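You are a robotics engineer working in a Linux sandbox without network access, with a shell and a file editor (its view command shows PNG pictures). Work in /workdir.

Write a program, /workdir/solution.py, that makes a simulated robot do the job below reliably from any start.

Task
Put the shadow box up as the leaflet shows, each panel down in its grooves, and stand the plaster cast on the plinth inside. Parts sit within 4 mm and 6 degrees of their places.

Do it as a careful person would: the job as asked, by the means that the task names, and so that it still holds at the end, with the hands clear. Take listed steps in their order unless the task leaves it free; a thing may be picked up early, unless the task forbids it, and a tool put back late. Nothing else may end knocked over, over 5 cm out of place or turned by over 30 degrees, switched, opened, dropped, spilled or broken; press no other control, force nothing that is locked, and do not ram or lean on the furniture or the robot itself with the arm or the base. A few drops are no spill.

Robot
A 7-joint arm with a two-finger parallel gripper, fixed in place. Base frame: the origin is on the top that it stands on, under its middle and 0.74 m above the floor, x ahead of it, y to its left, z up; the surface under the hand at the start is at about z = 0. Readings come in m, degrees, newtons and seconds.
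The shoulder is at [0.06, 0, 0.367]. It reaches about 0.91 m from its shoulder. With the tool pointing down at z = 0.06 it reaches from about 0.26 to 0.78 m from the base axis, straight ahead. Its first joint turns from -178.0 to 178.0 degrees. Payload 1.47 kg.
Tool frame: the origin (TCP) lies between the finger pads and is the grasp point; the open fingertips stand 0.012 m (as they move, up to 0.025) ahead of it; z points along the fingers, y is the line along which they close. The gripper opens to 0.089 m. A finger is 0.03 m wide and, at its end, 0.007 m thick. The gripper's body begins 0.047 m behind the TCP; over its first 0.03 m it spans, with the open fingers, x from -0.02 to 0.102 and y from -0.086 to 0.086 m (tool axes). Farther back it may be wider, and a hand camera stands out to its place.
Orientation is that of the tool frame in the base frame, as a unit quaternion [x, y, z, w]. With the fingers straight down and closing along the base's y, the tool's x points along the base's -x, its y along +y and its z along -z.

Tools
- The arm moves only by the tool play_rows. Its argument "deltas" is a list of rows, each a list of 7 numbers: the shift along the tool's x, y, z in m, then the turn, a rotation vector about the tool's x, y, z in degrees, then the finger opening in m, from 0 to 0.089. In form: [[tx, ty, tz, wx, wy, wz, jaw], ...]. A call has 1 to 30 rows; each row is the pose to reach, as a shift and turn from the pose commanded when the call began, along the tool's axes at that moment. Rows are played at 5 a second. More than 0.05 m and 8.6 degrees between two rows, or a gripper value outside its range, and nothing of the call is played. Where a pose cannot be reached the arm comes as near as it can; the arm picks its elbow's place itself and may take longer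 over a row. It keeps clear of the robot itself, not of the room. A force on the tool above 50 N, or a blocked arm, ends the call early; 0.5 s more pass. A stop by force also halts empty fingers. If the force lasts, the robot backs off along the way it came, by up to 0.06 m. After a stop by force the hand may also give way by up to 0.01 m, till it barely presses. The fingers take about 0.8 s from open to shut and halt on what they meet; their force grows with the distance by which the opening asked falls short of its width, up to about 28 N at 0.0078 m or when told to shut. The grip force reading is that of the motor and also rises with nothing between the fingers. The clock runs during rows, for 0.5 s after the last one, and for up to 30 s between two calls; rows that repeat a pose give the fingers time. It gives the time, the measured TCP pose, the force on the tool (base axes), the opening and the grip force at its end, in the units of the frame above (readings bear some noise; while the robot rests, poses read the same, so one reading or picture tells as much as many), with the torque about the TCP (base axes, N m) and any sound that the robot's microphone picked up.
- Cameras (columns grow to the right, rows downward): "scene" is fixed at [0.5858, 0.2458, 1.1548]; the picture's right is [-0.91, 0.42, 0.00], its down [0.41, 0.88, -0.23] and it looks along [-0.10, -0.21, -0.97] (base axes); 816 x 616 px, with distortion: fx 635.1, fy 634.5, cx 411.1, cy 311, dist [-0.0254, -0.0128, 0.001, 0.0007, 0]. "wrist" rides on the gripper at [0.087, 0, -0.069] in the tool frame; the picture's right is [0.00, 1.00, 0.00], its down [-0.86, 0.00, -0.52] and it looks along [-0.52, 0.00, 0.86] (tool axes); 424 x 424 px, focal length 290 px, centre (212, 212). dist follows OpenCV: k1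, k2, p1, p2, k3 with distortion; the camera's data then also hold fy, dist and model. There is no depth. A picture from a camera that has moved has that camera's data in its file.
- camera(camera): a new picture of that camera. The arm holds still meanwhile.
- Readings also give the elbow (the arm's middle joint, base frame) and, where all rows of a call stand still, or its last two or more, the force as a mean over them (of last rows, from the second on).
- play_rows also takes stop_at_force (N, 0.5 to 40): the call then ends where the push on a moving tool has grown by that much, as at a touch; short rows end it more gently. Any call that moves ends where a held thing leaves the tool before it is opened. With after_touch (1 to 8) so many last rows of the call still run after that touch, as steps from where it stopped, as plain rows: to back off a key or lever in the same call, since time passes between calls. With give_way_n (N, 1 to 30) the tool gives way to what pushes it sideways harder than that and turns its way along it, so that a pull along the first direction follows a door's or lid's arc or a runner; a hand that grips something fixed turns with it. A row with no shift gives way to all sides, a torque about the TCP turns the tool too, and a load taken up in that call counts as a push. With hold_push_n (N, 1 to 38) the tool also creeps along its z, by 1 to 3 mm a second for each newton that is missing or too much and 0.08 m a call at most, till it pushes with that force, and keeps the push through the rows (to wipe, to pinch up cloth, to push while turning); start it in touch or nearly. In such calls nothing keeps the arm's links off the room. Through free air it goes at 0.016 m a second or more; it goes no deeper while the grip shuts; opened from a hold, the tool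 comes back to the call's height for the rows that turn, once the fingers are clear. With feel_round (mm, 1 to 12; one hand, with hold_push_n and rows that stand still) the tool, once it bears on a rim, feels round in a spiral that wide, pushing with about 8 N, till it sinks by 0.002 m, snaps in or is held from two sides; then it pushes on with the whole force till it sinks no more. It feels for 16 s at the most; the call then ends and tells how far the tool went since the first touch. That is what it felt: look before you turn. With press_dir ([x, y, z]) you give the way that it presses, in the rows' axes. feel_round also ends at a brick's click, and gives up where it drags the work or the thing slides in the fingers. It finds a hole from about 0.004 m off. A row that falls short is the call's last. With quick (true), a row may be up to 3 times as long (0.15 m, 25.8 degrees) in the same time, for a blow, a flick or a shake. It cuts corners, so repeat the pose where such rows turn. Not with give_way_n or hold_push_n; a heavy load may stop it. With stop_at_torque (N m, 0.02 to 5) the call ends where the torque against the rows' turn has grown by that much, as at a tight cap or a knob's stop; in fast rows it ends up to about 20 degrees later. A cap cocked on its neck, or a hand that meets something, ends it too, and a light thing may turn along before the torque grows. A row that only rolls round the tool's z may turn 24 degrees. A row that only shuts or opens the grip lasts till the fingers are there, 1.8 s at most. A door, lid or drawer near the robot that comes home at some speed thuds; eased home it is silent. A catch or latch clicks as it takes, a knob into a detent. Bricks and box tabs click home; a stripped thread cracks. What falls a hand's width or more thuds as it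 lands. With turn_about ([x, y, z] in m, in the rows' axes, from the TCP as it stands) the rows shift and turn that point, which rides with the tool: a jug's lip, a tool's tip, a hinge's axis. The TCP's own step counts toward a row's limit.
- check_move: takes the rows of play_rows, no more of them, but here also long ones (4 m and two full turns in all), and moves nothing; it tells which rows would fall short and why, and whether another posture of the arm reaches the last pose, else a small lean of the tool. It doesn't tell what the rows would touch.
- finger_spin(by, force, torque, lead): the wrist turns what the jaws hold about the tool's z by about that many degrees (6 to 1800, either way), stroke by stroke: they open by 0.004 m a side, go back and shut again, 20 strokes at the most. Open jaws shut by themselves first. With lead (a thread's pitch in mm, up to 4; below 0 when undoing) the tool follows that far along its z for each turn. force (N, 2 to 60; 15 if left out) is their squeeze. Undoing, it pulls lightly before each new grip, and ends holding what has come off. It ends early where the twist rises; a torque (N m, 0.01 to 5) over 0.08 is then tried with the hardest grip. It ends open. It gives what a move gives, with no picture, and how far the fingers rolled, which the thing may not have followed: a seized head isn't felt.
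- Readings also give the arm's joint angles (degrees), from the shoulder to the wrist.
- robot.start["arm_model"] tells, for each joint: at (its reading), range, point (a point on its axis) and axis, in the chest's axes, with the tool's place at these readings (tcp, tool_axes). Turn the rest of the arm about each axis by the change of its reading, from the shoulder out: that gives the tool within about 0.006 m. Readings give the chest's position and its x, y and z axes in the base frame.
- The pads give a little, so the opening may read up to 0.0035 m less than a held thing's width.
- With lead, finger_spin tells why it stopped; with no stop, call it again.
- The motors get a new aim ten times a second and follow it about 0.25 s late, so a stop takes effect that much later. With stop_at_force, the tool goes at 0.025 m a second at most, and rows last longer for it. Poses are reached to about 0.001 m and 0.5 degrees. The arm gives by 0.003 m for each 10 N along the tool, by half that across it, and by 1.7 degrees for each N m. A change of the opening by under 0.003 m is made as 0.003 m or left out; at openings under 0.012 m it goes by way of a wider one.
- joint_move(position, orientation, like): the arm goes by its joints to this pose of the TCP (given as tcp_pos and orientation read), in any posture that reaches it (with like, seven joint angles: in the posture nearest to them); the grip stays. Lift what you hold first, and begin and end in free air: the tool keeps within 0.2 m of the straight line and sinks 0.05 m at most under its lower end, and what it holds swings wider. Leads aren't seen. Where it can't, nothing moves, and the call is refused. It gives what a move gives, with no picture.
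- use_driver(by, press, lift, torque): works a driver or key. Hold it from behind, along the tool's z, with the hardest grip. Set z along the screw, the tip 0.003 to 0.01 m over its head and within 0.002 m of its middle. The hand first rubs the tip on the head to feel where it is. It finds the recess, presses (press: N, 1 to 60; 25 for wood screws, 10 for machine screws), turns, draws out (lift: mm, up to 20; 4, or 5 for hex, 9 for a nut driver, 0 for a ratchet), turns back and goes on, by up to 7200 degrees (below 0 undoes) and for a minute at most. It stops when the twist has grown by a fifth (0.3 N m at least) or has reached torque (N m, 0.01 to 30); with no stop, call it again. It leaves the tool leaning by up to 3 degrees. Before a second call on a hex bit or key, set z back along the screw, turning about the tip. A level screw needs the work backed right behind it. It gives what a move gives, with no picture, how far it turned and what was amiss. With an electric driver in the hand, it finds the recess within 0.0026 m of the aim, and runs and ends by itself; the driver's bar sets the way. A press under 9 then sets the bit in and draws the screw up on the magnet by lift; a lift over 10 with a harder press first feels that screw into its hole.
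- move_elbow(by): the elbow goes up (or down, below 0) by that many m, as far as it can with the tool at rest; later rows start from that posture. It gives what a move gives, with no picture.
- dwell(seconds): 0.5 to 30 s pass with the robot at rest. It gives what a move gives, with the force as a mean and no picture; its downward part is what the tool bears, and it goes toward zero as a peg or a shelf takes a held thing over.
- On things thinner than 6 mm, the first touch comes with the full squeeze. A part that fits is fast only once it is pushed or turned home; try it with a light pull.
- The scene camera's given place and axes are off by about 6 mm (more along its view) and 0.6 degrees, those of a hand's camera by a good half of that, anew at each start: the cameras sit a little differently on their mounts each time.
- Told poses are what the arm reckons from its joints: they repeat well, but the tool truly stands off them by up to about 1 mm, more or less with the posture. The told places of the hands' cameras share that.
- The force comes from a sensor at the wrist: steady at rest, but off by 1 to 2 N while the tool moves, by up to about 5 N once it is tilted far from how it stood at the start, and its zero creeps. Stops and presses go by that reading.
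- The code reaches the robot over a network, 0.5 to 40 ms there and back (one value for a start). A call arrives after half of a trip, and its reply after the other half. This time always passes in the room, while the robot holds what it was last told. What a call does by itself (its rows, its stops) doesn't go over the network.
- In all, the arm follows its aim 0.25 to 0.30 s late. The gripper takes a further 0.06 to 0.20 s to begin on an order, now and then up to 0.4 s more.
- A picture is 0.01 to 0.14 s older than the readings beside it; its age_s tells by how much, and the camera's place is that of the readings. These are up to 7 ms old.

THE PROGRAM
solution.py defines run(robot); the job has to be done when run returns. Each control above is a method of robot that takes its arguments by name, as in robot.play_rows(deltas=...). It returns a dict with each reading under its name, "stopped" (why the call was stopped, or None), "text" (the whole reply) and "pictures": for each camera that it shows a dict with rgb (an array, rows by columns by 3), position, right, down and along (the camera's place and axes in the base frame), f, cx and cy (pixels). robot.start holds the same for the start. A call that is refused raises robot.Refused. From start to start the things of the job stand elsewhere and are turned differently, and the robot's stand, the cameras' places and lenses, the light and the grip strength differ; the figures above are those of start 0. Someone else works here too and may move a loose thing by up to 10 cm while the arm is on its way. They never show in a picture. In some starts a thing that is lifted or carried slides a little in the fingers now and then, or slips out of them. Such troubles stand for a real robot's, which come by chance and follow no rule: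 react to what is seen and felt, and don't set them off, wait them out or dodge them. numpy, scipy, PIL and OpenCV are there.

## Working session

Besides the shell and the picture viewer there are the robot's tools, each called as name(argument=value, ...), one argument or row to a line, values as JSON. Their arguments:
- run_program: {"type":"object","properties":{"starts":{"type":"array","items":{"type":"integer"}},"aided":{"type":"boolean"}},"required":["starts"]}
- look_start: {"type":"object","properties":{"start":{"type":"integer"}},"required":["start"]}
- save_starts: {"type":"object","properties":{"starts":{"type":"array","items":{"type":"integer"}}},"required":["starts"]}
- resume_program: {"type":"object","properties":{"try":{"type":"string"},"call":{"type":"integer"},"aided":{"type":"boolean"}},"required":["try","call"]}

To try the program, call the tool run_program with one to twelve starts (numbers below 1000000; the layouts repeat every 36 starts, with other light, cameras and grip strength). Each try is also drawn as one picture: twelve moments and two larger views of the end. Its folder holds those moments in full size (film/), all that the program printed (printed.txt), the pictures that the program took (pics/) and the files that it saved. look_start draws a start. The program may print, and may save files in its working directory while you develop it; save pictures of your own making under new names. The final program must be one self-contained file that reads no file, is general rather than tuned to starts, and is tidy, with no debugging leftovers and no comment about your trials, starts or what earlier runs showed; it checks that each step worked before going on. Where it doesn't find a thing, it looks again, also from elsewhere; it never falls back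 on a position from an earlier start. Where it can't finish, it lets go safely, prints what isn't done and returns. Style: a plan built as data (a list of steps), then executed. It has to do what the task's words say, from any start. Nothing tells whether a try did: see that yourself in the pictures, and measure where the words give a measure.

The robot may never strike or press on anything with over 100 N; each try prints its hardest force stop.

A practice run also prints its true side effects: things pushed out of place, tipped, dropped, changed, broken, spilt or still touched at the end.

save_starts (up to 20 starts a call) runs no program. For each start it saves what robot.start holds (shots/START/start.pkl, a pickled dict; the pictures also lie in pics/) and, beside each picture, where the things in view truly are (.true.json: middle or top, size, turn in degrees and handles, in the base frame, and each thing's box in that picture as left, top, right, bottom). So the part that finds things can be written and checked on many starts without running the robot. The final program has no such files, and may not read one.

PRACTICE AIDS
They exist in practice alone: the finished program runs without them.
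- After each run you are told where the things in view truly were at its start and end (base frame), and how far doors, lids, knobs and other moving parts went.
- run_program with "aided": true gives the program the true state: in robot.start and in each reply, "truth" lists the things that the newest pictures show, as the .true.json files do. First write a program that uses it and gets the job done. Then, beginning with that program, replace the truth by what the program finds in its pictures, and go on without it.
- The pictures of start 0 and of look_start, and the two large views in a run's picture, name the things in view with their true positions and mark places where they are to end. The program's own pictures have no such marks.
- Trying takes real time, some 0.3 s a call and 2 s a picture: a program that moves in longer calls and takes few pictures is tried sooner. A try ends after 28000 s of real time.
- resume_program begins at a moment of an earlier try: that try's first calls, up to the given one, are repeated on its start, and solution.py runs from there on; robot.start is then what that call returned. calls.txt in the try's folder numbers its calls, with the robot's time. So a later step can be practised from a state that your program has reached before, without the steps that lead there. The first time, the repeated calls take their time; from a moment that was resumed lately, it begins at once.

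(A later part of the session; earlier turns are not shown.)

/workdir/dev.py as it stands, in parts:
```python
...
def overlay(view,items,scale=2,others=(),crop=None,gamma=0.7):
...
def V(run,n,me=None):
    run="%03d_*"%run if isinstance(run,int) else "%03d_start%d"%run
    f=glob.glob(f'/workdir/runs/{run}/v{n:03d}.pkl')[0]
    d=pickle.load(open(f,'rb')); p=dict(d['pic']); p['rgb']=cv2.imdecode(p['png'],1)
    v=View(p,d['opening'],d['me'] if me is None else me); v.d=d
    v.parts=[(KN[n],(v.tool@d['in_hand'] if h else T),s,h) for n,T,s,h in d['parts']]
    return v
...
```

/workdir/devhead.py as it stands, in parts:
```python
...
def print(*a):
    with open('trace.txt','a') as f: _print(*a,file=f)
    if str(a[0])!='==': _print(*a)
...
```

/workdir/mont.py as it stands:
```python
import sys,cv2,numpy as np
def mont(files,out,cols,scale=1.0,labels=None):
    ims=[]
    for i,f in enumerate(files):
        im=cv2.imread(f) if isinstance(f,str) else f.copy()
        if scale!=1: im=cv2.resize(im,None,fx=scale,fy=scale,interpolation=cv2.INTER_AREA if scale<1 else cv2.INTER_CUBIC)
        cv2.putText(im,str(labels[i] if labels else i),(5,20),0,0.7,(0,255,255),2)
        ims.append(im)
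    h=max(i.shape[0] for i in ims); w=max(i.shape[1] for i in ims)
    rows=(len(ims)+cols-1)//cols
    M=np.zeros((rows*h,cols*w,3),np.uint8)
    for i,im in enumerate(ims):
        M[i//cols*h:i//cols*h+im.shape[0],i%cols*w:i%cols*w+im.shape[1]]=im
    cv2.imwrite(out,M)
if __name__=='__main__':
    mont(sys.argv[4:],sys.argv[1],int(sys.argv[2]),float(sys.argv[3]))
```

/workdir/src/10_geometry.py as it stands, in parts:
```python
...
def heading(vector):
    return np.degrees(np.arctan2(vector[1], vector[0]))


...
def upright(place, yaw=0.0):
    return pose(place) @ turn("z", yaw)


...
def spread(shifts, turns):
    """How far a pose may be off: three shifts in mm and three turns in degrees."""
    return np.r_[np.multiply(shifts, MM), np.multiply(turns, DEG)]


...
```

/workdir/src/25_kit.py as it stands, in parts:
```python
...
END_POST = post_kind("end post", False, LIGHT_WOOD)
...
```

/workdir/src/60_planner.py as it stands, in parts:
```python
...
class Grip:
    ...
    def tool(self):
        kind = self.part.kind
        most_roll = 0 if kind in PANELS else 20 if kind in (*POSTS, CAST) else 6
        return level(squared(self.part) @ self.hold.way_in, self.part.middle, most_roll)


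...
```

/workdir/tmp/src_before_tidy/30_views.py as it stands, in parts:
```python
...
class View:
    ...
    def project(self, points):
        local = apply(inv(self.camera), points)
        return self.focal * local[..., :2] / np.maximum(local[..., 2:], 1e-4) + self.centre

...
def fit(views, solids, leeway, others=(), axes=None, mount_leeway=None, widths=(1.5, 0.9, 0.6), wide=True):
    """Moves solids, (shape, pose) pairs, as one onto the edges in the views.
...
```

run_program(
  starts=[422,423,424,425,426,427],
)

```text
start 422: the program ran to its end; ended at 501 s after 300 calls; force stops 0; side effects: none; picture: runs/070_start422/film.png
truly, at the start (base frame, m): stage floor middle [0.352, -0.241, 0.014], turned 94.0 degrees; corner post middle [0.476, -0.65, 0.099], turned 85.0 degrees; corner post middle [0.346, -0.639, 0.099], turned 85.0 degrees; end post middle [0.411, -0.644, 0.099], turned 85.0 degrees; end post middle [0.281, -0.633, 0.099], turned 85.0 degrees; back panel middle [0.326, 0.155, 0.083], turned -177.0 degrees; side panel middle [0.331, 0.065, 0.083], turned -177.0 degrees; side panel middle [0.336, -0.025, 0.083], turned -177.0 degrees; tie rail middle [0.249, -0.565, 0.011], turned -16.0 degrees; tie rail middle [0.341, -0.513, 0.011], turned -4.0 degrees; roof shade middle [0.373, -0.446, 0.017], turned 175.0 degrees; turning plinth middle [0.464, 0.022, 0.017], turned 5.0 degrees; plaster cast middle [0.304, 0.276, 0.023], turned -174.0 degrees; leaflet middle [0.002, -0.404, 0.133], turned 94.0 degrees; parts board middle [0.365, -0.536, 0.011], turned 85.0 degrees
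truly, at the end (base frame, m): stage floor middle [0.352, -0.242, 0.014], turned 94.0 degrees; corner post middle [0.272, -0.138, 0.096], turned 5.0 degrees; corner post middle [0.289, -0.357, 0.096], turned 94.0 degrees; end post middle [0.416, -0.126, 0.096], turned -86.0 degrees; end post middle [0.433, -0.345, 0.096], turned -85.0 degrees; back panel middle [0.281, -0.248, 0.093], turned 94.0 degrees; side panel middle [0.361, -0.352, 0.093], turned 5.0 degrees; side panel middle [0.345, -0.132, 0.093], turned 4.0 degrees; tie rail middle [0.345, -0.133, 0.173], turned 5.0 degrees; tie rail middle [0.361, -0.352, 0.173], turned -175.0 degrees; roof shade middle [0.297, -0.247, 0.181], turned 94.0 degrees; turning plinth middle [0.364, -0.241, 0.029], turned -170.0 degrees; plaster cast middle [0.364, -0.241, 0.08], turned -70.0 degrees; leaflet middle [0.002, -0.404, 0.133], turned 94.0 degrees; parts board middle [0.365, -0.536, 0.011], turned 85.0 degrees

start 423: the program ran to its end; ended at 743 s after 398 calls; force stops 0; side effects: stage cast on the floor; picture: runs/070_start423/film.png
truly, at the start (base frame, m): stage floor middle [0.393, -0.178, 0.014], turned 90.0 degrees; corner post middle [0.463, -0.618, 0.099], turned 81.0 degrees; corner post middle [0.335, -0.597, 0.099], turned 81.0 degrees; end post middle [0.399, -0.607, 0.099], turned 81.0 degrees; end post middle [0.27, -0.587, 0.099], turned 81.0 degrees; back panel middle [0.324, 0.228, 0.083], turned 177.0 degrees; side panel middle [0.319, 0.138, 0.083], turned 177.0 degrees; side panel middle [0.315, 0.048, 0.083], turned 177.0 degrees; tie rail middle [0.323, -0.532, 0.011], turned -175.0 degrees; tie rail middle [0.383, -0.485, 0.011], turned 171.0 degrees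; roof shade middle [0.376, -0.407, 0.017], turned 171.0 degrees; turning plinth middle [0.522, 0.081, 0.015], turned -105.0 degrees; plaster cast middle [0.507, 0.002, 0.052], turned 108.0 degrees; parts board middle [0.359, 0.138, 0.014], turned 87.0 degrees
truly, at the end (base frame, m): stage floor middle [0.393, -0.178, 0.014], turned 90.0 degrees; corner post middle [0.321, -0.068, 0.096], turned 0.0 degrees; corner post middle [0.321, -0.287, 0.096], turned 90.0 degrees; end post middle [0.465, -0.288, 0.096], turned -90.0 degrees; end post middle [0.465, -0.068, 0.096], turned 0.0 degrees; back panel middle [0.324, 0.228, 0.083], turned 177.0 degrees; side panel middle [0.319, 0.138, 0.083], turned 177.0 degrees; side panel middle [0.315, 0.048, 0.083], turned 177.0 degrees; tie rail middle [0.323, -0.532, 0.011], turned -175.0 degrees; tie rail middle [0.383, -0.485, 0.011], turned 171.0 degrees; roof shade middle [0.376, -0.407, 0.017], turned 171.0 degrees; turning plinth middle [0.405, -0.178, 0.029], turned -127.0 degrees
plinth: the plinth slipped out of the fingers
plaster cast: the cast slipped out of the fingers
plaster cast: the cast has been moved
plaster cast: the cast has been moved
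plaster cast: the cast has been moved
plaster cast: the cast has been moved
plaster cast: the cast has been moved
plaster cast: the cast has been moved
plaster cast: the cast has been moved
plaster cast: the cast has been moved
plaster cast: the cast has been moved
plaster cast: the cast has been moved
plaster cast: the cast has been moved
plaster cast: the cast has been moved
plaster cast: the cast has been moved
plaster cast: the cast has been moved
stopped: the plaster cast couldn't be fitted
not done: plaster cast
not done: back panel
not done: red panel
not done: white panel
not done: left tie rail
not done: right tie rail
not done: roof shade

start 424: the program ran to its end; ended at 622 s after 362 calls; force stops 0; side effects: none; picture: runs/070_start424/film.png
truly, at the start (base frame, m): stage floor middle [0.361, -0.256, 0.014], turned -91.0 degrees; corner post middle [0.466, -0.653, 0.099], turned 90.0 degrees; corner post middle [0.336, -0.654, 0.099], turned 90.0 degrees; end post middle [0.401, -0.654, 0.099], turned 90.0 degrees; end post middle [0.271, -0.655, 0.099], turned 90.0 degrees; back panel middle [0.338, 0.133, 0.083], turned 178.0 degrees; side panel middle [0.335, 0.043, 0.083], turned 178.0 degrees; side panel middle [0.333, -0.047, 0.083], turned 178.0 degrees; tie rail middle [0.365, -0.592, 0.011], turned -180.0 degrees; tie rail middle [0.365, -0.536, 0.011], turned -180.0 degrees; roof shade middle [0.344, -0.46, 0.017], turned -180.0 degrees; turning plinth middle [0.519, -0.012, 0.017], turned -130.0 degrees; plaster cast middle [0.5, 0.144, 0.052], turned 135.0 degrees; parts board middle [0.375, 0.044, 0.014], turned 88.0 degrees; leaflet middle [-0.014, -0.397, 0.133], turned 76.0 degrees
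truly, at the end (base frame, m): stage floor middle [0.361, -0.256, 0.014], turned -91.0 degrees; corner post middle [0.431, -0.367, 0.096], turned 179.0 degrees; corner post middle [0.435, -0.147, 0.096], turned -91.0 degrees; end post middle [0.287, -0.365, 0.096], turned 89.0 degrees; end post middle [0.29, -0.145, 0.096], turned 88.0 degrees; back panel middle [0.433, -0.257, 0.093], turned -91.0 degrees; side panel middle [0.363, -0.146, 0.093], turned 179.0 degrees; side panel middle [0.36, -0.366, 0.093], turned 179.0 degrees; tie rail middle [0.36, -0.367, 0.173], turned 179.0 degrees; tie rail middle [0.362, -0.146, 0.173], turned 179.0 degrees; roof shade middle [0.418, -0.258, 0.181], turned -91.0 degrees; turning plinth middle [0.349, -0.256, 0.029], turned -160.0 degrees; plaster cast middle [0.35, -0.256, 0.08], turned 44.0 degrees; parts board middle [0.345, -0.55, 0.011], turned 90.0 degrees

start 425: the program ran to its end; ended at 471 s after 288 calls; force stops 0; side effects: none; picture: runs/070_start425/film.png
truly, at the start (base frame, m): stage floor middle [0.392, -0.236, 0.014], turned -8.0 degrees; corner post middle [0.469, -0.627, 0.099], turned 90.0 degrees; corner post middle [0.339, -0.628, 0.099], turned 90.0 degrees; end post middle [0.404, -0.628, 0.099], turned 90.0 degrees; end post middle [0.274, -0.629, 0.099], turned 90.0 degrees; back panel middle [0.315, 0.158, 0.083], turned 180.0 degrees; side panel middle [0.315, 0.068, 0.083], turned 180.0 degrees; side panel middle [0.315, -0.022, 0.083], turned 180.0 degrees; tie rail middle [0.518, -0.52, 0.005], turned 90.0 degrees; tie rail middle [0.368, -0.51, 0.011], turned -180.0 degrees; roof shade middle [0.347, -0.434, 0.017], turned -180.0 degrees; turning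 plinth middle [0.434, -0.046, 0.017], turned 130.0 degrees; plaster cast middle [0.501, 0.147, 0.052], turned -138.0 degrees; leaflet middle [0.011, -0.451, 0.133], turned 84.0 degrees; parts board middle [0.348, -0.524, 0.011], turned 90.0 degrees
truly, at the end (base frame, m): stage floor middle [0.393, -0.237, 0.014], turned -8.0 degrees; corner post middle [0.512, -0.181, 0.096], turned -98.0 degrees; corner post middle [0.294, -0.149, 0.096], turned -8.0 degrees; end post middle [0.491, -0.324, 0.096], turned 172.0 degrees; end post middle [0.273, -0.292, 0.096], turned 172.0 degrees; side panel middle [0.283, -0.221, 0.093], turned -98.0 degrees; side panel middle [0.5, -0.253, 0.093], turned -98.0 degrees; tie rail middle [0.502, -0.253, 0.173], turned 82.0 degrees; tie rail middle [0.284, -0.221, 0.173], turned -98.0 degrees; roof shade middle [0.401, -0.181, 0.181], turned -9.0 degrees; turning plinth middle [0.391, -0.248, 0.029], turned 136.0 degrees; plaster cast middle [0.391, -0.248, 0.08], turned -146.0 degrees; parts board middle [0.355, 0.07, 0.014], turned 90.0 degrees

start 426: the program ran to its end; ended at 472 s after 294 calls; force stops 0; side effects: none; picture: runs/070_start426/film.png
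truly, at the start (base frame, m): stage floor middle [0.329, 0.128, 0.014], turned -131.0 degrees; corner post middle [0.72, -0.088, 0.099], turned 132.0 degrees; corner post middle [0.623, -0.175, 0.099], turned 132.0 degrees; end post middle [0.671, -0.132, 0.099], turned 132.0 degrees; end post middle [0.574, -0.218, 0.099], turned 132.0 degrees; back panel middle [0.041, 0.406, 0.083], turned -136.0 degrees; side panel middle [0.104, 0.342, 0.083], turned -136.0 degrees; side panel middle [0.167, 0.277, 0.083], turned -136.0 degrees; tie rail middle [0.526, -0.256, 0.011], turned 145.0 degrees; tie rail middle [0.627, -0.026, 0.011], turned -160.0 degrees; roof shade middle [0.501, -0.023, 0.017], turned -138.0 degrees; turning plinth middle [0.293, 0.417, 0.017], turned -144.0 degrees; plaster cast middle [0.175, 0.451, 0.052], turned 131.0 degrees; parts board middle [0.131, 0.371, 0.014], turned 134.0 degrees
truly, at the end (base frame, m): stage floor middle [0.329, 0.128, 0.014], turned -131.0 degrees; corner post middle [0.456, 0.164, 0.096], turned -131.0 degrees; corner post middle [0.312, -0.002, 0.096], turned 139.0 degrees; end post middle [0.348, 0.259, 0.096], turned 50.0 degrees; end post middle [0.203, 0.092, 0.096], turned 49.0 degrees; back panel middle [0.384, 0.081, 0.093], turned -131.0 degrees; side panel middle [0.402, 0.212, 0.093], turned 139.0 degrees; side panel middle [0.257, 0.045, 0.093], turned 139.0 degrees; tie rail middle [0.257, 0.046, 0.173], turned -41.0 degrees; tie rail middle [0.403, 0.211, 0.173], turned 139.0 degrees; roof shade middle [0.372, 0.092, 0.181], turned -131.0 degrees; turning plinth middle [0.32, 0.136, 0.029], turned -156.0 degrees; plaster cast middle [0.32, 0.136, 0.08], turned -16.0 degrees; parts board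 middle [0.561, -0.09, 0.011], turned 132.0 degrees

start 427: the program ran to its end; ended at 564 s after 340 calls; force stops 0; side effects: none; picture: runs/070_start427/film.png
truly, at the start (base frame, m): stage floor middle [0.325, -0.244, 0.014], turned 60.0 degrees; corner post middle [0.451, -0.668, 0.099], turned 86.0 degrees; corner post middle [0.322, -0.66, 0.099], turned 86.0 degrees; end post middle [0.387, -0.664, 0.099], turned 86.0 degrees; end post middle [0.257, -0.656, 0.099], turned 86.0 degrees; back panel middle [0.315, 0.155, 0.083], turned -178.0 degrees; side panel middle [0.318, 0.065, 0.083], turned -178.0 degrees; side panel middle [0.322, -0.025, 0.083], turned -178.0 degrees; tie rail middle [0.259, -0.602, 0.011], turned -14.0 degrees; tie rail middle [0.359, -0.545, 0.011], turned 176.0 degrees; roof shade middle [0.344, -0.467, 0.017], turned 176.0 degrees; turning plinth middle [0.521, -0.018, 0.016], turned -28.0 degrees; plaster cast middle [0.232, 0.275, 0.023], turned -174.0 degrees; leaflet middle [0.024, -0.468, 0.133], turned 101.0 degrees; parts board middle [0.338, -0.557, 0.011], turned 86.0 degrees
truly, at the end (base frame, m): stage floor middle [0.325, -0.244, 0.014], turned 60.0 degrees; corner post middle [0.317, -0.113, 0.096], turned -30.0 degrees; corner post middle [0.208, -0.304, 0.096], turned 60.0 degrees; end post middle [0.443, -0.184, 0.096], turned -120.0 degrees; end post middle [0.333, -0.375, 0.096], turned -120.0 degrees; side panel middle [0.272, -0.339, 0.093], turned -30.0 degrees; side panel middle [0.381, -0.149, 0.093], turned 150.0 degrees; tie rail middle [0.38, -0.149, 0.173], turned 150.0 degrees; tie rail middle [0.271, -0.339, 0.173], turned -30.0 degrees; roof shade middle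 [0.277, -0.216, 0.181], turned 60.0 degrees; turning plinth middle [0.336, -0.25, 0.029], turned 31.0 degrees; plaster cast middle [0.337, -0.251, 0.08], turned -101.0 degrees; leaflet middle [0.024, -0.468, 0.133], turned 101.0 degrees
```

```bash
cd /workdir; grep -v "review\|held:" runs/070_start423/trace.txt | cut -c1-170 | head -130
```

```text
  t9 v2 find: stage floor 0.9067 [ 398.03 -176.84 15.74 2.1 -0.24 89.19]
  t27 v6 cal: share 0.66 sup 1444 [ -1.57 -1.07 -12.34 -0.19 0.23 -0.04] [np.float64(0.66), np.float64(0.66), np.float64(0.66), np.float64(0.66), np.float64(0.66), np.flo
  t47 v12 board: [ 362.12 -494.19 0. 0. 0. 81.47] [0.13 0.16]
  t47 v12 board: [360.64 139.57 0. 0. 0. 86.99] [0.14 0.16]
  t47 v12 find: leaflet 0.9084 [ -32.19 -403.99 260.97 24.88 -22.51 -81.07]
  t47 v12 find: red panel 1.3696 [320.06 137.09 157.07 1.07 1.21 -1.14]
  t47 v12    fit: share 0.61 sup 172 [318.97 135.87 157.02 1.84 -0.01 -2.63]
  t47 v12 find: back panel 0.8303 [326.99 229.73 156.41 -2.99 1.34 -2.61]
  t47 v12    fit: share 0.51 sup 137 [323.26 227.11 156.98 1.4 0. -2.57]
  t47 v12 find: white panel 2.4130 [314.17 45.39 156.58 2.35 -0.18 -2.41]
  t47 v12    fit: share 0.66 sup 313 [313.71 45.76 157.18 2.1 -0.06 -2.67]
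  t47 v12 find: end post 2.0498 [ 399.9 -604.16 170.39 -1.5 0.72 78.51]
  t47 v12    fit: share 0.76 sup 123 [ 399.64 -606.32 171.09 -0.89 0.33 80.06]
  t47 v12 find: end post 1.4999 [ 270.43 -586.9 170.12 1.19 -0.63 77.41]
  t47 v12    fit: share 0.83 sup 64 [ 271.29 -586.19 170.37 -0.13 -0.17 -9.77]
  t47 v12 find: corner post 2.0482 [ 464.64 -614.7 171.01 -1.65 0.25 -5.21]
  t47 v12    fit: share 0.82 sup 153 [ 464.28 -616.65 170.77 -0.8 0.46 81.68]
  t47 v12 find: corner post 1.5465 [ 336.13 -598.39 169.54 0.02 -0.01 83.23]
  t47 v12    fit: share 0.85 sup 95 [ 335.3 -596.39 170.85 -0.63 0.16 80.5 ]
  t47 v12 find: roof shade 3.0298 [ 378.56 -408.04 20.81 1.68 -1.09 170.07]
  t47 v12    fit: share 0.71 sup 490 [ 376.47 -406.3 19.86 -0.19 0.31 170.87]
  t47 v12 find: tie rail 2.7907 [ 383.01 -487.75 16.68 0.2 -2.23 170.34]
  t47 v12    fit: share 0.96 sup 213 [ 383.94 -484.6 16.4 -0.17 1.39 170.93]
  t47 v12 find: tie rail 2.3163 [ 323.61 -531.44 15.99 0.08 -2.21 4.49]
  t47 v12    fit: share 0.93 sup 150 [ 323.87 -531.61 16.44 -1.24 -0.22 4.86]
  t47 v12 find: plinth 1.8569 [524.73 81.45 25.97 -1.25 -0.27 -8.77]
  t47 v12    fit: share 0.59 sup 136 [523.56 81.83 26.44 -1.65 7.32 -9.08]
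  t47 v12 find: cast 1.9862 [507.7 1.84 95.65 1.98 0.2 9.1 ]
  t47 v12    fit: share 0.74 sup 127 [506.24 3.84 96.59 0.36 -0.29 10.08]
  t47 v12 board: [ 362.12 -494.19 0. 0. 0. 81.47] [0.13 0.16]
  t47 v12 board: [360.64 139.57 0. 0. 0. 86.99] [0.14 0.16]
== back left post
  t47 v12 choose: 0.0042 [ 0. 0. -20. 127.28 127.28 0. ] 0.0400 True
  t83 v13 still: share 0.84 sup 72 [ 0.32 0.5 -0.11 0.03 -0.38 0.59]
  t83 v13 pick: share 0.87 sup 73 [ 0.32 -0.25 -1.58 0.46 -0.47 0.82]
  t86 v14 still: share 0.78 sup 104 [ 0.04 0.27 0.54 0.07 -0.06 -0.55]
  t86 v14 pick: share 0.82 sup 177 [ 0.03 0.69 1.1 -0.02 -0.02 -0.35]
  t91 v14 grip: 0.0239 [-0.1, -0.3, 0.4]
  t93 v14 lift: 0.0239 0.5000
  t97 v15 ways: 37 [37, -3, 6, 6, 11, 6, 10, 36, 21, 21, 17, 15]
  t97 v15 slid: share 0.81 sup 89 [-0.03 -0.09 -0.51 0.31 -0.11 0.35] 37
  t97 v15 built: share 0.90 sup 282 [ 0.14 0.72 0.01 -0. -0. -0.02]
  t104 v15 down: [ 1.   -0.32 -0.2 ] [-0.4, 0.0, 0.4] True
  t108 v16 pick: share 0.86 sup 84 [-0. -0.13 0.46 -0.05 0.11 0.12]
== back right post
  t108 v16 choose: 2.1053 [ 0. 0. -20. 120.95 -120.95 12.71] 0.0400 True
  t116 v17 still: share 0.63 sup 84 [ 0.03 0.85 -0.07 0.14 -0.56 -0.71]
  t116 v17 pick: share 0.66 sup 82 [ 0.01 1.18 -1.16 0.46 -0.74 -1.28]
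  t119 v18 still: share 0.62 sup 117 [-0.8 0.31 0.3 -0.16 -0.06 0.83]
  t119 v18 pick: share 0.61 sup 209 [-0.61 -0.72 2.55 -0.1 -0.12 0.31]
  t124 v18 grip: 0.0239 [-0.5, 0.1, 0.0]
  t126 v18 lift: 0.0239 0.0000
  t133 v19 ways: 29 [29, -6, 8, -15, -22, -30, -24, 27, 27, 28, 42, 42]
  t133 v19 slid: share 0.73 sup 126 [-6.69 0.19 29.95 -0.09 -0.15 -0.02] 42
  t133 v19 REPLAN: [ -0.16 0.13 -30.61 0.09 0.1 0. ]
  t136 v20 ways: 46 [46, -8, -10, -19, -26, -26, -14, 36, 23, 30, 46, 46]
  t136 v20 slid: share 0.76 sup 126 [-0.27 -0.04 0.23 -0.02 0.1 -0.02] 46
  t136 v20 built: share 0.79 sup 228 [-0.28 -0.73 -0.01 0. 0. 0.05]
  t143 v20 down: [ 1.82 -0.96  0.48] [-0.4, 0.1, 0.1] True
  t146 v21 pick: share 0.75 sup 81 [-1.15 0.15 0.26 -0.17 -0.12 -0.04]
== front left post
  t146 v21 choose: 0.0059 [ 0. 0. -20. 180. 0. 0.] 0.0400 True
  t155 v22 still: share 0.89 sup 74 [ 0.14 0.55 0.08 0.31 -0.14 0.93]
  t155 v22 pick: share 0.91 sup 75 [ 0.42 0.51 0.67 0.38 -0.54 0.99]
  t157 v23 still: share 0.88 sup 112 [ 0.71 0.12 -0.18 0.01 0.06 -0.05]
  t157 v23 pick: share 0.87 sup 188 [-0.55 0.11 -1.25 0.01 -0.64 -0.14]
  t162 v23 grip: 0.0239 [-0.2, 0.3, 0.2]
  t164 v23 lift: 0.0239 0.7000
  t170 v24 ways: 43 [43, 12, 12, 9, 3, 8, 1, 43, 23, 23, 15, 14]
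  t170 v24 slid: share 0.89 sup 89 [ 0.26 -0.07 -0.15 -0.31 -0.45 0.15] 43
  t170 v24 built: share 0.88 sup 339 [-0.11 0.52 -0. -0.01 -0.01 0. ]
  t177 v24 down: [ 0.26 -0.05 -0.31] [-1.1, 0.0, 0.5] True
  t180 v25 pick: share 0.87 sup 84 [ 0.67 0.32 0.42 0.08 0.13 -0.05]
== front right post
  t180 v25 choose: 0.0026 [ 0. 0. -20. 180. 0. 0.] 0.0400 True
  t185 v26 still: share 0.83 sup 74 [-0.8 0.09 0.04 0.09 -0.05 0.76]
  t185 v26 pick: share 0.87 sup 108 [-0.66 0.08 0.33 -0.19 -0.17 90.74]
  t185 v26 choose: 0.0754 [ 0. 0. -20. 180. 0. 0.] 0.0400 True
  t189 v27 still: share 0.90 sup 74 [ 0.48 -0.04 0.07 0.27 -0.02 0.07]
  t189 v27 pick: share 0.86 sup 182 [ 0.08 0.05 -0.36 0.26 0.01 -0.2 ]
  t192 v28 still: share 0.91 sup 113 [ 0.07 -0.27 0.19 0.11 -0.32 0.13]
  t192 v28 pick: share 0.86 sup 294 [ 0.02 -0.17 0.17 0.09 -0.05 -0.14]
  t197 v28 grip: 0.0239 [-0.8, 0.1, 0.2]
  t198 v28 lift: 0.0239 0.8000
  t206 v29 ways: 42 [42, 13, 13, 13, -7, -9, -5, 42, 28, 28, 17, 17]
  t206 v29 slid: share 0.87 sup 90 [ 0.47 0.09 -0.45 0.2 0.05 -0.14] 42
  t206 v29 built: share 0.73 sup 307 [-0.63 0.18 -0.03 -0.01 -0. 0.08]
  t213 v29 down: [ 0.54 -0.44 -0.3 ] [-0.6, 0.2, 0.5] True
  t216 v30 pick: share 0.86 sup 87 [ 0.08 0.2 0.39 0.08 0.09 -89.99]
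== front right post
  t216 v30 choose: 0.0013 [ 0. 0. -20. 127.28 127.28 0. ] 0.0400 True
  t219 v31 still: share 0.90 sup 75 [ 0.28 0.27 -0.01 -0.05 -0.04 0.38]
  t219 v31 pick: share 0.84 sup 161 [ 0.14 0.23 0.2 -0.13 -0.02 0.23]
  t222 v32 still: share 0.83 sup 111 [ 0.03 -0.15 -0.12 0.19 -0.02 -0.16]
  t222 v32 pick: share 0.83 sup 274 [ 0.02 -0.14 -0.2 0.25 -0. -0.07]
  t227 v32 grip: 0.0239 [-0.6, -0.1, 0.2]
  t228 v32 lift: 0.0239 1.1000
  t232 v33 ways: 24 [24, 3, 5, 5, 2, 2, -4, 25, 19, 18, 17, 14]
  t232 v33 slid: share 0.74 sup 72 [-0.39 -0.12 0.56 -0.05 -0.14 0.11] 25
  t232 v33 built: share 0.87 sup 393 [-0.16 0.05 -0.03 -0. -0. 0.02]
  t239 v33 down: [ 0.74 -0.67 -0.16] [0.4, 0.3, -0.4] True
  t242 v34 pick: share 0.79 sup 85 [ 0.24 0.34 0.2 -0.29 0.01 0.16]
== plinth
  t242 v34 choose: 1.8929 [ 0. 0. 2. 178.46 23.49 0. ] 0.0740 True
  t249 v35 still: share 0.56 sup 161 [ 0.24 0.07 -0.27 0.48 0.1 -2.19]
  t249 v35 pick: share 0.71 sup 160 [-0.17 -0.97 -1.47 3.82 0.47 -4.88]
  t249 v35 choose: 1.9098 [ 0. 0. 2. 166.3 68.88 0. ] 0.0740 True
  t254 v36 still: share 0.63 sup 168 [-0.59 0.16 0.76 -0.24 0.1 0.6 ]
  t254 v36 pick: share 0.60 sup 326 [-0.15 0.51 1.39 0.14 -0.14 0.09]
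  t259 v36 grip: 0.0583 [-0.9, 0.0, 0.0]
  t260 v36 LOST: time_s: 260.4; tcp_pos: [0.5254, 0.082, 0.0618]; orientation: [0.98, 0.191, -0.046, 0.008]; force: [-0.6, 0.2, 0.0]; wrist_torque: [-0.02, -0.09, 0.02]; 
plinth: the plinth slipped out of the fingers
== plinth
  t268 v39 find: plinth 1.7416 [522.91 80.55 22.24 -3.06 -0.17 4.04]
  t268 v39    fit: share 0.62 sup 105 [524.04 79.64 24.35 -1.22 0.82 5.45]
== plinth
  t268 v39 choose: 1.8916 [ 0. 0. 2. 155.88 90. 0. ] 0.0740 True
  t277 v40 still: share 0.50 sup 159 [-2.31 -0.46 -0.07 0.05 0.28 -0.14]
  t277 v40 pick: share 0.63 sup 268 [-0.85 -0.26 1.97 4.55 6.21 -5.65]
  t281 v41 still: share 0.63 sup 160 [-0.43 -0.28 -0.5 0.32 -0.29 -1.55]
  t281 v41 pick: share 0.63 sup 428 [-0. -0.06 0.09 0.17 0.24 6.48]
  t284 v42 still: share 0.58 sup 167 [-0.43 0.01 -0.09 -0.24 0.13 0.61]
  t284 v42 pick: share 0.59 sup 597 [-0.29 0. -0.06 0.2 -0.13 -0.6 ]
  t289 v42 grip: 0.0577 [-0.6, 0.4, 0.3]
  t290 v42 lift: 0.0577 0.3000
  t296 v43 ways: 54 [54, -16, -40, -39, -37, -33, -36, 54, -24, -28, -29, -34]
  t296 v43 slid: share 0.74 sup 157 [ 0.86 -0.2 0.3 -1.14 -3.5 -0.06] 54
  t296 v43 built: share 0.78 sup 330 [-0.12 0.11 -0.09 -0.01 -0.02 0.04]
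  t302 v43 down: [0.03 0.18 7.4 ] [-1.1, 0.0, 0.5] True
  t304 v44 ways: 50 [60, -34, -36, -22, -26, -37, -37, 60, -15, -25, -25, -36]
```

View /workdir/runs/070_start423/film.png

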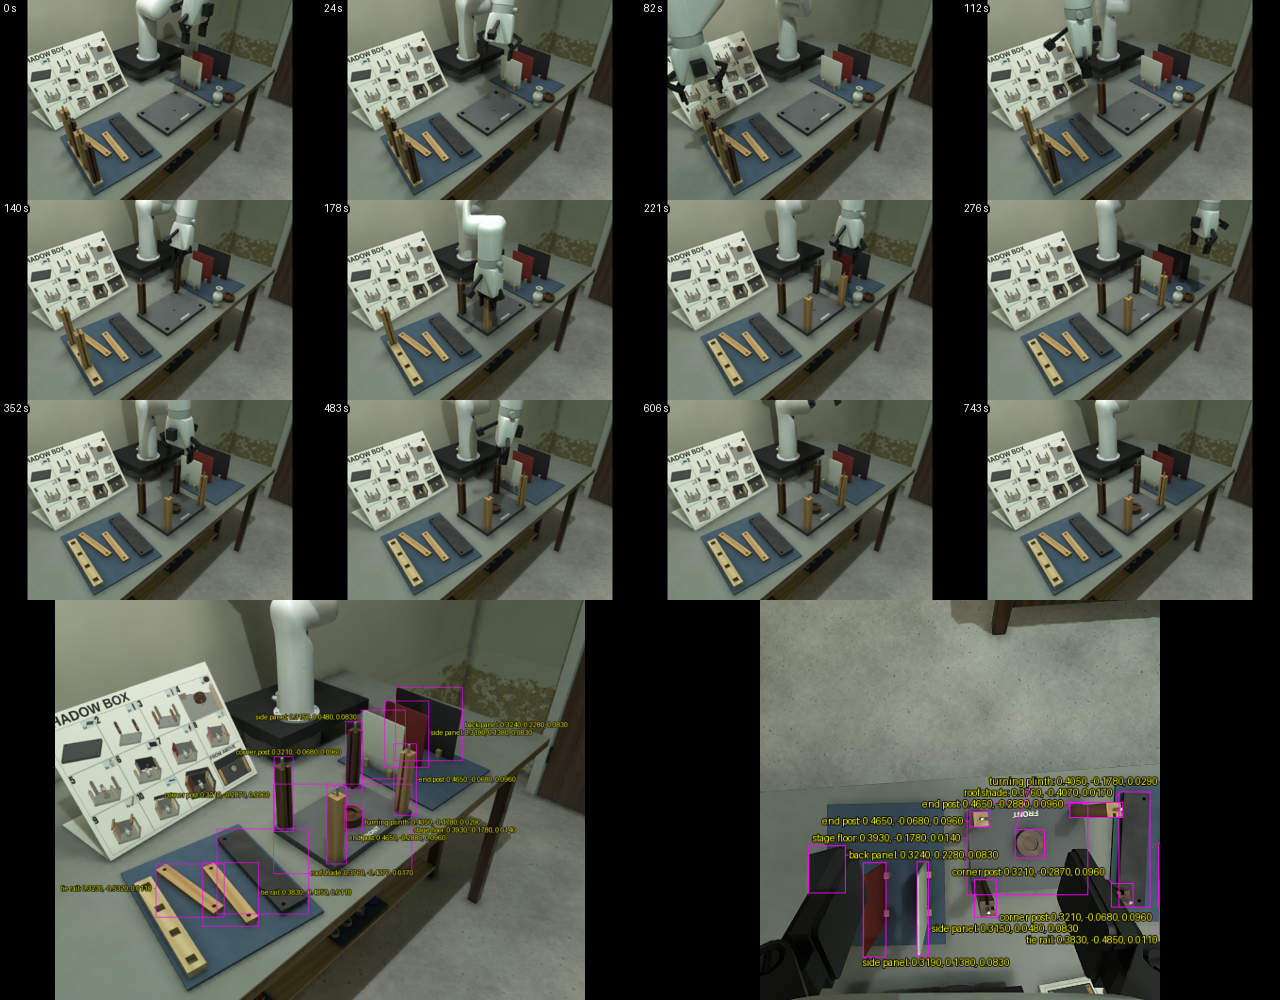

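```bash
cd /workdir && export OMP_NUM_THREADS=1 && cat src/30_views.py && cat > t22.py <<'E'
from dev import *
run=(70,423); ims=[]
for n in (25,26,27,30,31,32,34):
    v=V(run,n); ps=[T for k,T,s,h in v.parts if k is END_POST]
    T=min(ps,key=lambda T:np.linalg.norm(T[:2,3]-v.tool[:2,3]))
    c=v.project(T[None,:3,3])[0]; x,y=np.clip(c.astype(int)-45,0,424-90)
    a=overlay(v,[],scale=4,crop=(x,y,x+90,y+90),gamma=1); b=overlay(v,[(END_POST.shape,T)],scale=4,crop=(x,y,x+90,y+90),gamma=1)
    ims.append(np.vstack([a,b]))
    r=[fit([v],[(END_POST.shape,T@w)],spread((1,1,1),(.5,.5,1)),[],upright(T[:3,3],heading(T[:3,0]))) for w in END_POST.twins]
    print(n,round(heading(T[:3,0])),[(round(x.score,1),round(x.share,2)) for x in r])
cv2.imwrite('o.png',np.hstack(ims[:1]+ims[3:]))
E
python t22.py
```

```text
# ---------------------------------------------------------------- pictures and edge fitting

MOUNT = pose((0.0866, 0, -0.0694), [[0, -0.85599, -0.51699], [1, 0, 0], [0, -0.51699, 0.85599]])
GAMMA = 2.2


class View:
    """A picture of the wrist camera. mount_error is shared by all views and found by calibration."""

    def __init__(self, picture, opening, mount_error):
        axes = Rotation.from_matrix(np.c_[picture["right"], picture["down"], picture["along"]]).as_matrix()
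        self.told = pose(picture["position"], axes)
        self.tool = self.told @ inv(MOUNT)
        self.mount_error = mount_error
        self.opening = opening
        self.focal = picture["f"]
        self.centre = np.array([picture["cx"], picture["cy"]]) - 0.5
        self.image = cv2.GaussianBlur(np.asarray(picture["rgb"], np.float32), (0, 0), 0.6)
        self.light = cv2.GaussianBlur((np.asarray(picture["rgb"], np.float32) / 255) ** GAMMA, (0, 0), 0.6)
        self.size = np.array(self.image.shape[1::-1])
        self.hand = hand_shape(round(opening, 3))

    @property
    def camera(self):
        return self.told @ self.mount_error

    def project(self, points):
        local = apply(inv(self.camera), points)
        return self.focal * local[..., :2] / np.maximum(local[..., 2:], 1e-4) + self.centre

    def in_frame(self, pixels, margin=3):
        return ((pixels > margin) & (pixels < self.size - 1 - margin)).all(-1)

    def hidden(self, points, solids, grow):
        eye = self.camera[:3, 3]
        hidden = np.zeros(len(points), bool)
        for shape, frame in solids:
            back = inv(frame)
            hidden |= shape.hides(apply(back, eye), apply(back, points), grow)
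        return hidden


def sample(image, pixels, outside=0):
    pixels = pixels.astype(np.float32)
    return cv2.remap(image, pixels[..., 0], pixels[..., 1], cv2.INTER_LINEAR, borderValue=(outside,) * 4)


class Edges:
    """The edges of a shape that one view should show, and the picture's own edges across each of them."""

    STEP = 0.5

    def __init__(self, view, shape, frame, others, reach):
        self.view = view
        eye = apply(inv(frame), view.camera[:3, 3])
        local, tangents, ids = shape.edges(eye)
        points = apply(frame, local)
        pixels = view.project(points)
        along = view.project(points + 0.1 * MM * tangents @ frame[:3, :3].T) - pixels
        keep = view.in_frame(pixels) & ~shape.hides(eye, local)
        keep &= np.linalg.norm(along, axis=1) > 0.01
        outermost = shape.sheet and self._outermost(pixels, view.in_frame(pixels, -1500))
        keep[keep] = self._lone(pixels[keep], unit(along[keep]), ids[keep]) | (outermost[keep] if shape.sheet else False)
        keep[keep] = ~view.hidden(points[keep], others, 1.0 * MM)
        keep[keep] = ~view.hidden(points[keep], [(finger_shape(view.opening), view.tool)], 0.0)
        self.points, self.pixels = points[keep], pixels[keep]
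        along = unit(along[keep])
        self.normals = along[:, ::-1] * [1, -1]
        self.offsets = np.arange(-reach, reach + self.STEP / 2, self.STEP)
        if not keep.any():
            self.weights, self.strength, self.peaks = np.zeros(0), *np.zeros((2, 0, len(self.offsets)))
            return
        crowd = cKDTree(self.pixels).query_ball_point(self.pixels, 2.0, return_length=True)
        self.weights = 1.0 / crowd
        across = self.pixels[:, None] + self.offsets[:, None] * self.normals[:, None]
        light = np.mean([sample(view.light, np.clip(across + k * along[:, None], 0, view.size - 1)) for k in (-1, 0, 1)], 0)
        slope = np.linalg.norm(gaussian_filter1d(light, 1.2, axis=1, order=1, mode="nearest"), axis=2) / self.STEP
        left, right = np.roll(slope, 1, 1), np.roll(slope, -1, 1)
        is_peak = (slope > left) & (slope >= right)
        is_peak[:, [0, -1]] = False
        contrast = slope * 255 / GAMMA * (light.mean(2) + 1e-3) ** (1 / GAMMA - 1)
        self.strength = np.where(is_peak & (contrast > 1.2), contrast ** 2 / (contrast ** 2 + 3.0 ** 2), 0)
        self.peaks = self.offsets + self.STEP * (left - right) / (2 * np.minimum(left - 2 * slope + right, -1e-9))

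    @staticmethod
    def _lone(pixels, along, ids):
        """Edges that run close beside another blur into it and can't be measured."""
        lone = np.ones(len(pixels), bool)
        if len(pixels):
            i, j = cKDTree(pixels).query_pairs(4.5, output_type="ndarray").T
            gap = abs(((pixels[i] - pixels[j]) * along[i][:, ::-1] * [1, -1]).sum(1))
            close = (ids[i] != ids[j]) & (abs((along[i] * along[j]).sum(1)) > 0.9) & (gap > 0.7) & (gap < 2.8)
            lone[i[close]] = lone[j[close]] = False
        return lone

    @staticmethod
    def _outermost(pixels, valid):
        if valid.sum() < 4:
            return valid
        sides = ConvexHull(pixels[valid], qhull_options="QJ").equations
        return (pixels @ sides[:, :2].T + sides[:, 2]).max(1) > -0.5

    def linearise(self, move, axes):
        """Where the edges lie across their lines after a move, and how that changes with the pose and the mount."""
        camera = self.view.camera
        points = apply(move, self.points)
        seen = apply(inv(camera), points)
        offset = ((self.view.project(points) - self.pixels) * self.normals).sum(1)
        slope = np.c_[self.normals, -(self.normals * seen[:, :2]).sum(1) / seen[:, 2]] * self.view.focal / seen[:, 2:]
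        in_axes = slope @ camera[:3, :3].T @ axes[:3, :3]
        return offset, np.c_[in_axes, np.cross(apply(inv(axes), points), in_axes), -slope, -np.cross(seen, slope)]

    def match(self, offset, width):
        """The picture's edge nearest to each of the shape's, and how much it counts."""
        merit = self.strength * np.exp(-0.5 * np.minimum((self.peaks - offset[:, None]) / width, 9) ** 2)
        rows, best = np.arange(len(merit)), merit.argmax(1)
        return np.where(merit[rows, best] > 0, self.peaks[rows, best], offset), merit[rows, best]

    def merit_table(self, width):
        kernel = np.exp(-0.5 * ((self.offsets[:, None] - self.offsets) / width) ** 2).astype(np.float32)
        table = (self.strength.astype(np.float32)[:, :, None] * kernel).max(1)
        table[:, [0, -1]] = 0
        return table * self.weights[:, None]


def finger_shape(opening):
    """What the fingers hide from the wrist camera, with a margin on all but the pads' faces."""
    half, tip = opening / MM / 2, fingertip(opening) / MM
    fingers = Shape()
    for side in (1, -1):
        fingers.box((-18, 18), (side * (half - 1), side * (half + 10)), (tip - 45, tip + 2))
        fingers.box((-18, 18), (side * half, side * (half + 16)), (tip - 60, tip - 7))
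        fingers.box((-18, 18), (side * half, side * (half + 30)), (tip - 70, tip - 40))
    return fingers


class Fit:
    """The outcome of a fit: the move that it asks, the first solid's new pose, and how much edge was sought and met."""

    def __init__(self, move, frame, sought, met):
        self.move, self.pose = twist(untwist(move)), twist(untwist(move @ frame))
        self.sought, self.share, self.score = sought, met / max(sought, 1e-9), met - 0.4 * sought


def find_edges(views, solids, move, others, reach):
    moved = [(shape, move @ frame) for shape, frame in solids]
    return [Edges(view, *solid, [*others, *moved[:i], *moved[i + 1:]], reach)
            for view in views for i, solid in enumerate(moved)]


def search(views, solids, leeway, others, axes):
    """The move within leeway with which most of the solids' edges meet edges of the pictures."""
    still = np.eye(4)
    slopes = np.concatenate([edges.linearise(still, axes)[1][:, :6] for edges in find_edges(views, solids, still, others, 1)])
    if len(slopes) < 8:
        return still
    reach = float(np.clip(np.round(2.5 * np.percentile(np.linalg.norm(slopes * leeway, axis=1), 80)), 4, 40))
    found = find_edges(views, solids, still, others, reach)
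    stride = slice(None, None, max(1, len(slopes) // 350))
    slopes = slopes[stride].astype(np.float32)
    random = np.random.default_rng(0)
    steps = random.normal(size=(5000, 6)) * leeway
    steps[0] = 0
    for width in np.geomspace(max(reach / 8, 1.0), 0.8, 5):
        table = np.concatenate([edges.merit_table(width) for edges in found])[stride]
        columns = np.rint((steps.astype(np.float32) @ slopes.T + reach) / Edges.STEP).astype(np.int32)
        merit = table[np.arange(len(table)), np.clip(columns, 0, table.shape[1] - 1)].sum(1)
        merit -= 0.005 * merit.max() * ((steps / leeway) ** 2).sum(1)
        best = steps[np.argsort(-merit)[:40]]
        jitter = np.linalg.inv(slopes.T @ slopes / len(slopes) * (2.5 / width) ** 2 + np.diag(9 / leeway ** 2))
        steps = np.r_[best, np.repeat(best, 40, 0) + random.normal(size=(1600, 6)) @ np.linalg.cholesky(jitter).T]
    return axes @ twist(best[0]) @ inv(axes)


def fit(views, solids, leeway, others=(), axes=None, mount_leeway=None, widths=(1.5, 0.9, 0.6), wide=True):
    """Moves solids, (shape, pose) pairs, as one onto the edges in the views.

    leeway is given along axes (else the first solid's own); others are solids that may hide them."""
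    axes = solids[0][1] if axes is None else axes
    move = search(views, solids, leeway, others, axes) if wide else np.eye(4)
    priors = leeway if mount_leeway is None else np.r_[leeway, mount_leeway]
    sought = met = 0.0
    for width in widths:
        found, since = find_edges(views, solids, move, others, max(4.0, round(3 * width))), inv(move)
        weights = np.concatenate([edges.weights for edges in found])
        if len(weights) < 8:
            break
        found = [edges for edges in found if len(edges.weights)]
        for _ in range(4):
            offsets, slopes = zip(*(edges.linearise(move @ since, axes) for edges in found))
            peaks, merits = zip(*(edges.match(offset, width) for edges, offset in zip(found, offsets)))
            misses, merit = np.concatenate(peaks) - np.concatenate(offsets), np.concatenate(merits)
            slopes = np.concatenate(slopes)[:, :len(priors)]
            weighted = slopes * (weights * merit / max(0.7, 0.3 * width ** 2) ** 2)[:, None]
            so_far = np.r_[untwist(inv(axes) @ move @ axes), untwist(views[0].mount_error)][:len(priors)]
            step = np.linalg.solve(weighted.T @ slopes + np.diag(priors ** -2.0), weighted.T @ misses - so_far / priors ** 2)
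            move = axes @ twist(step) @ inv(axes) @ move
            if mount_leeway is not None:
                views[0].mount_error[:] = views[0].mount_error @ twist(step[6:])
        sought, met = weights.sum(), (weights * merit).sum()
    return Fit(move, solids[0][1], sought, met)


def gradient(image, blur):
    """The slopes across and down a picture, in the colour that changes most."""
    smooth = cv2.GaussianBlur(image, (0, 0), blur)
    slopes = np.stack([cv2.Sobel(smooth, cv2.CV_32F, *order, scale=1 / 8) for order in ((1, 0), (0, 1))])
    return np.take_along_axis(slopes, (slopes ** 2).sum(0).argmax(2)[None, ..., None], 3)[..., 0]


def edge_distances(view):
    """For each of eight directions, how far each half pixel lies from a sharp edge that runs that way."""
    image = cv2.resize(view.image, None, fx=2, fy=2, interpolation=cv2.INTER_CUBIC)
    across, down = gradient(image, 1.2)
    edges = cv2.Canny(np.int16(200 * across), np.int16(200 * down), 100, 150, L2gradient=True) > 0
    edges &= np.hypot(across, down) > np.hypot(*gradient(image, 5)) + 0.4
    angle = np.arctan2(across, -down)
    return np.array([cv2.distanceTransform(np.uint8(~edges | (abs(np.sin(angle - k * np.pi / 8)) > 0.36)), cv2.DIST_L2, 3) / 2
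                     for k in range(8)])


def slides(view, shape, frame, leeway):
    """The likeliest poses of a held solid, which may have slid far between the pads."""
    distances, fingers = edge_distances(view), Scan(view, 0).depth
    eye, in_hand = apply(inv(frame), view.camera[:3, 3]), inv(view.tool) @ frame
    points, tangents, _ = shape.edges(eye)
    shown = ~shape.hides(eye, points)
    points, runs = apply(in_hand, points[shown]), 0.1 * MM * tangents[shown] @ in_hand[:3, :3].T
    pixels = view.project(apply(view.tool, points))
    spaced = np.unique(np.rint(pixels / 3), axis=0, return_index=True)[1]
    spaced = spaced[::len(spaced) // 300 + 1]
    runs /= np.linalg.norm(view.project(apply(view.tool, points + runs)) - pixels, axis=1, keepdims=True) + 0.02
    points, runs = points[spaced].T.astype(np.float32), runs[spaced].T.astype(np.float32)
    camera, limit = inv(view.camera) @ view.tool, 2 * view.size[0] - 3
    random = np.random.default_rng(0)
    steps = random.normal(size=(16000, 6)) * leeway
    steps[:, [0, 2]] = random.uniform(-1, 1, (len(steps), 2)) * leeway[[0, 2]]
    for width, keep in ((4, 300), (3, 150), (2, 80), (1.3, 50), (1, 30), (0.8, 30)):
        axes = (camera[:3, :3] @ Rotation.from_rotvec(steps[:, 3:]).as_matrix()).astype(np.float32)
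        seen, moved = axes @ points + apply(camera, steps[:, :3]).astype(np.float32)[..., None], axes @ runs
        depth = np.maximum(seen[:, 2], 0.01)
        rays = seen[:, :2].swapaxes(0, 1) / depth
        across, down = view.focal * (moved[:, :2].swapaxes(0, 1) - rays * moved[:, 2]) / depth
        x, y = np.clip(2 * (view.focal * rays + np.float32(view.centre)[:, None, None]) + 1, 0, limit).astype(np.int32)
        visible = (np.minimum(x, y) > 0) & (np.maximum(x, y) < limit) & (depth < fingers[y // 6, x // 6])
        way = np.rint(np.arctan2(down, across) * (8 / np.pi)).astype(np.int32) % 8
        gains = np.exp(-0.5 * (distances[way, y, x] / width) ** 2) - 0.4
        best = steps[np.argsort(-(visible * gains * np.hypot(across, down)).sum(1))[:4000]]
        cells = np.rint(best[:, [0, 2]] / 0.008).astype(int) @ [100, 1]
        rank = np.tril(cells[:, None] == cells, -1).sum(1)
        leaders, best = best[rank == 0], best[rank < keep // 8][:keep]
        jitter = np.minimum(leeway, spread((0.5, 0.15, 0.7), (0.1, 0.35, 0.15)) * width)
        steps = np.repeat(best, 3000 // keep, 0)
        steps = np.r_[best, steps + random.normal(size=steps.shape) * jitter]
        steps = steps[(abs(steps) < leeway)[:, [0, 2]].all(1)]
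    return [view.tool @ twist(step) @ in_hand for step in leaders[:6]]


25 -90 [(np.float64(41.2), np.float64(0.87)), (np.float64(26.9), np.float64(0.62)), (np.float64(37.3), np.float64(0.83)), (np.float64(41.1), np.float64(0.86))]
26 -10 [(np.float64(33.9), np.float64(0.83)), (np.float64(52.6), np.float64(0.87)), (np.float64(34.9), np.float64(0.84)), (np.float64(37.8), np.float64(0.88))]
27 81 [(np.float64(39.8), np.float64(0.91)), (np.float64(29.9), np.float64(0.67)), (np.float64(35.3), np.float64(0.85)), (np.float64(38.9), np.float64(0.89))]
30 -90 [(np.float64(39.5), np.float64(0.86)), (np.float64(29.5), np.float64(0.64)), (np.float64(38.6), np.float64(0.84)), (np.float64(41.0), np.float64(0.86))]
31 -180 [(np.float64(38.6), np.float64(0.89)), (np.float64(38.7), np.float64(0.89)), (np.float64(30.8), np.float64(0.68)), (np.float64(35.4), np.float64(0.85))]
32 -180 [(np.float64(51.2), np.float64(0.82)), (np.float64(53.3), np.float64(0.83)), (np.float64(31.0), np.float64(0.58)), (np.float64(48.8), np.float64(0.79))]
34 -90 [(np.float64(34.6), np.float64(0.79)), (np.float64(34.3), np.float64(0.8)), (np.float64(21.9), np.float64(0.58)), (np.float64(30.2), np.float64(0.74))]
```

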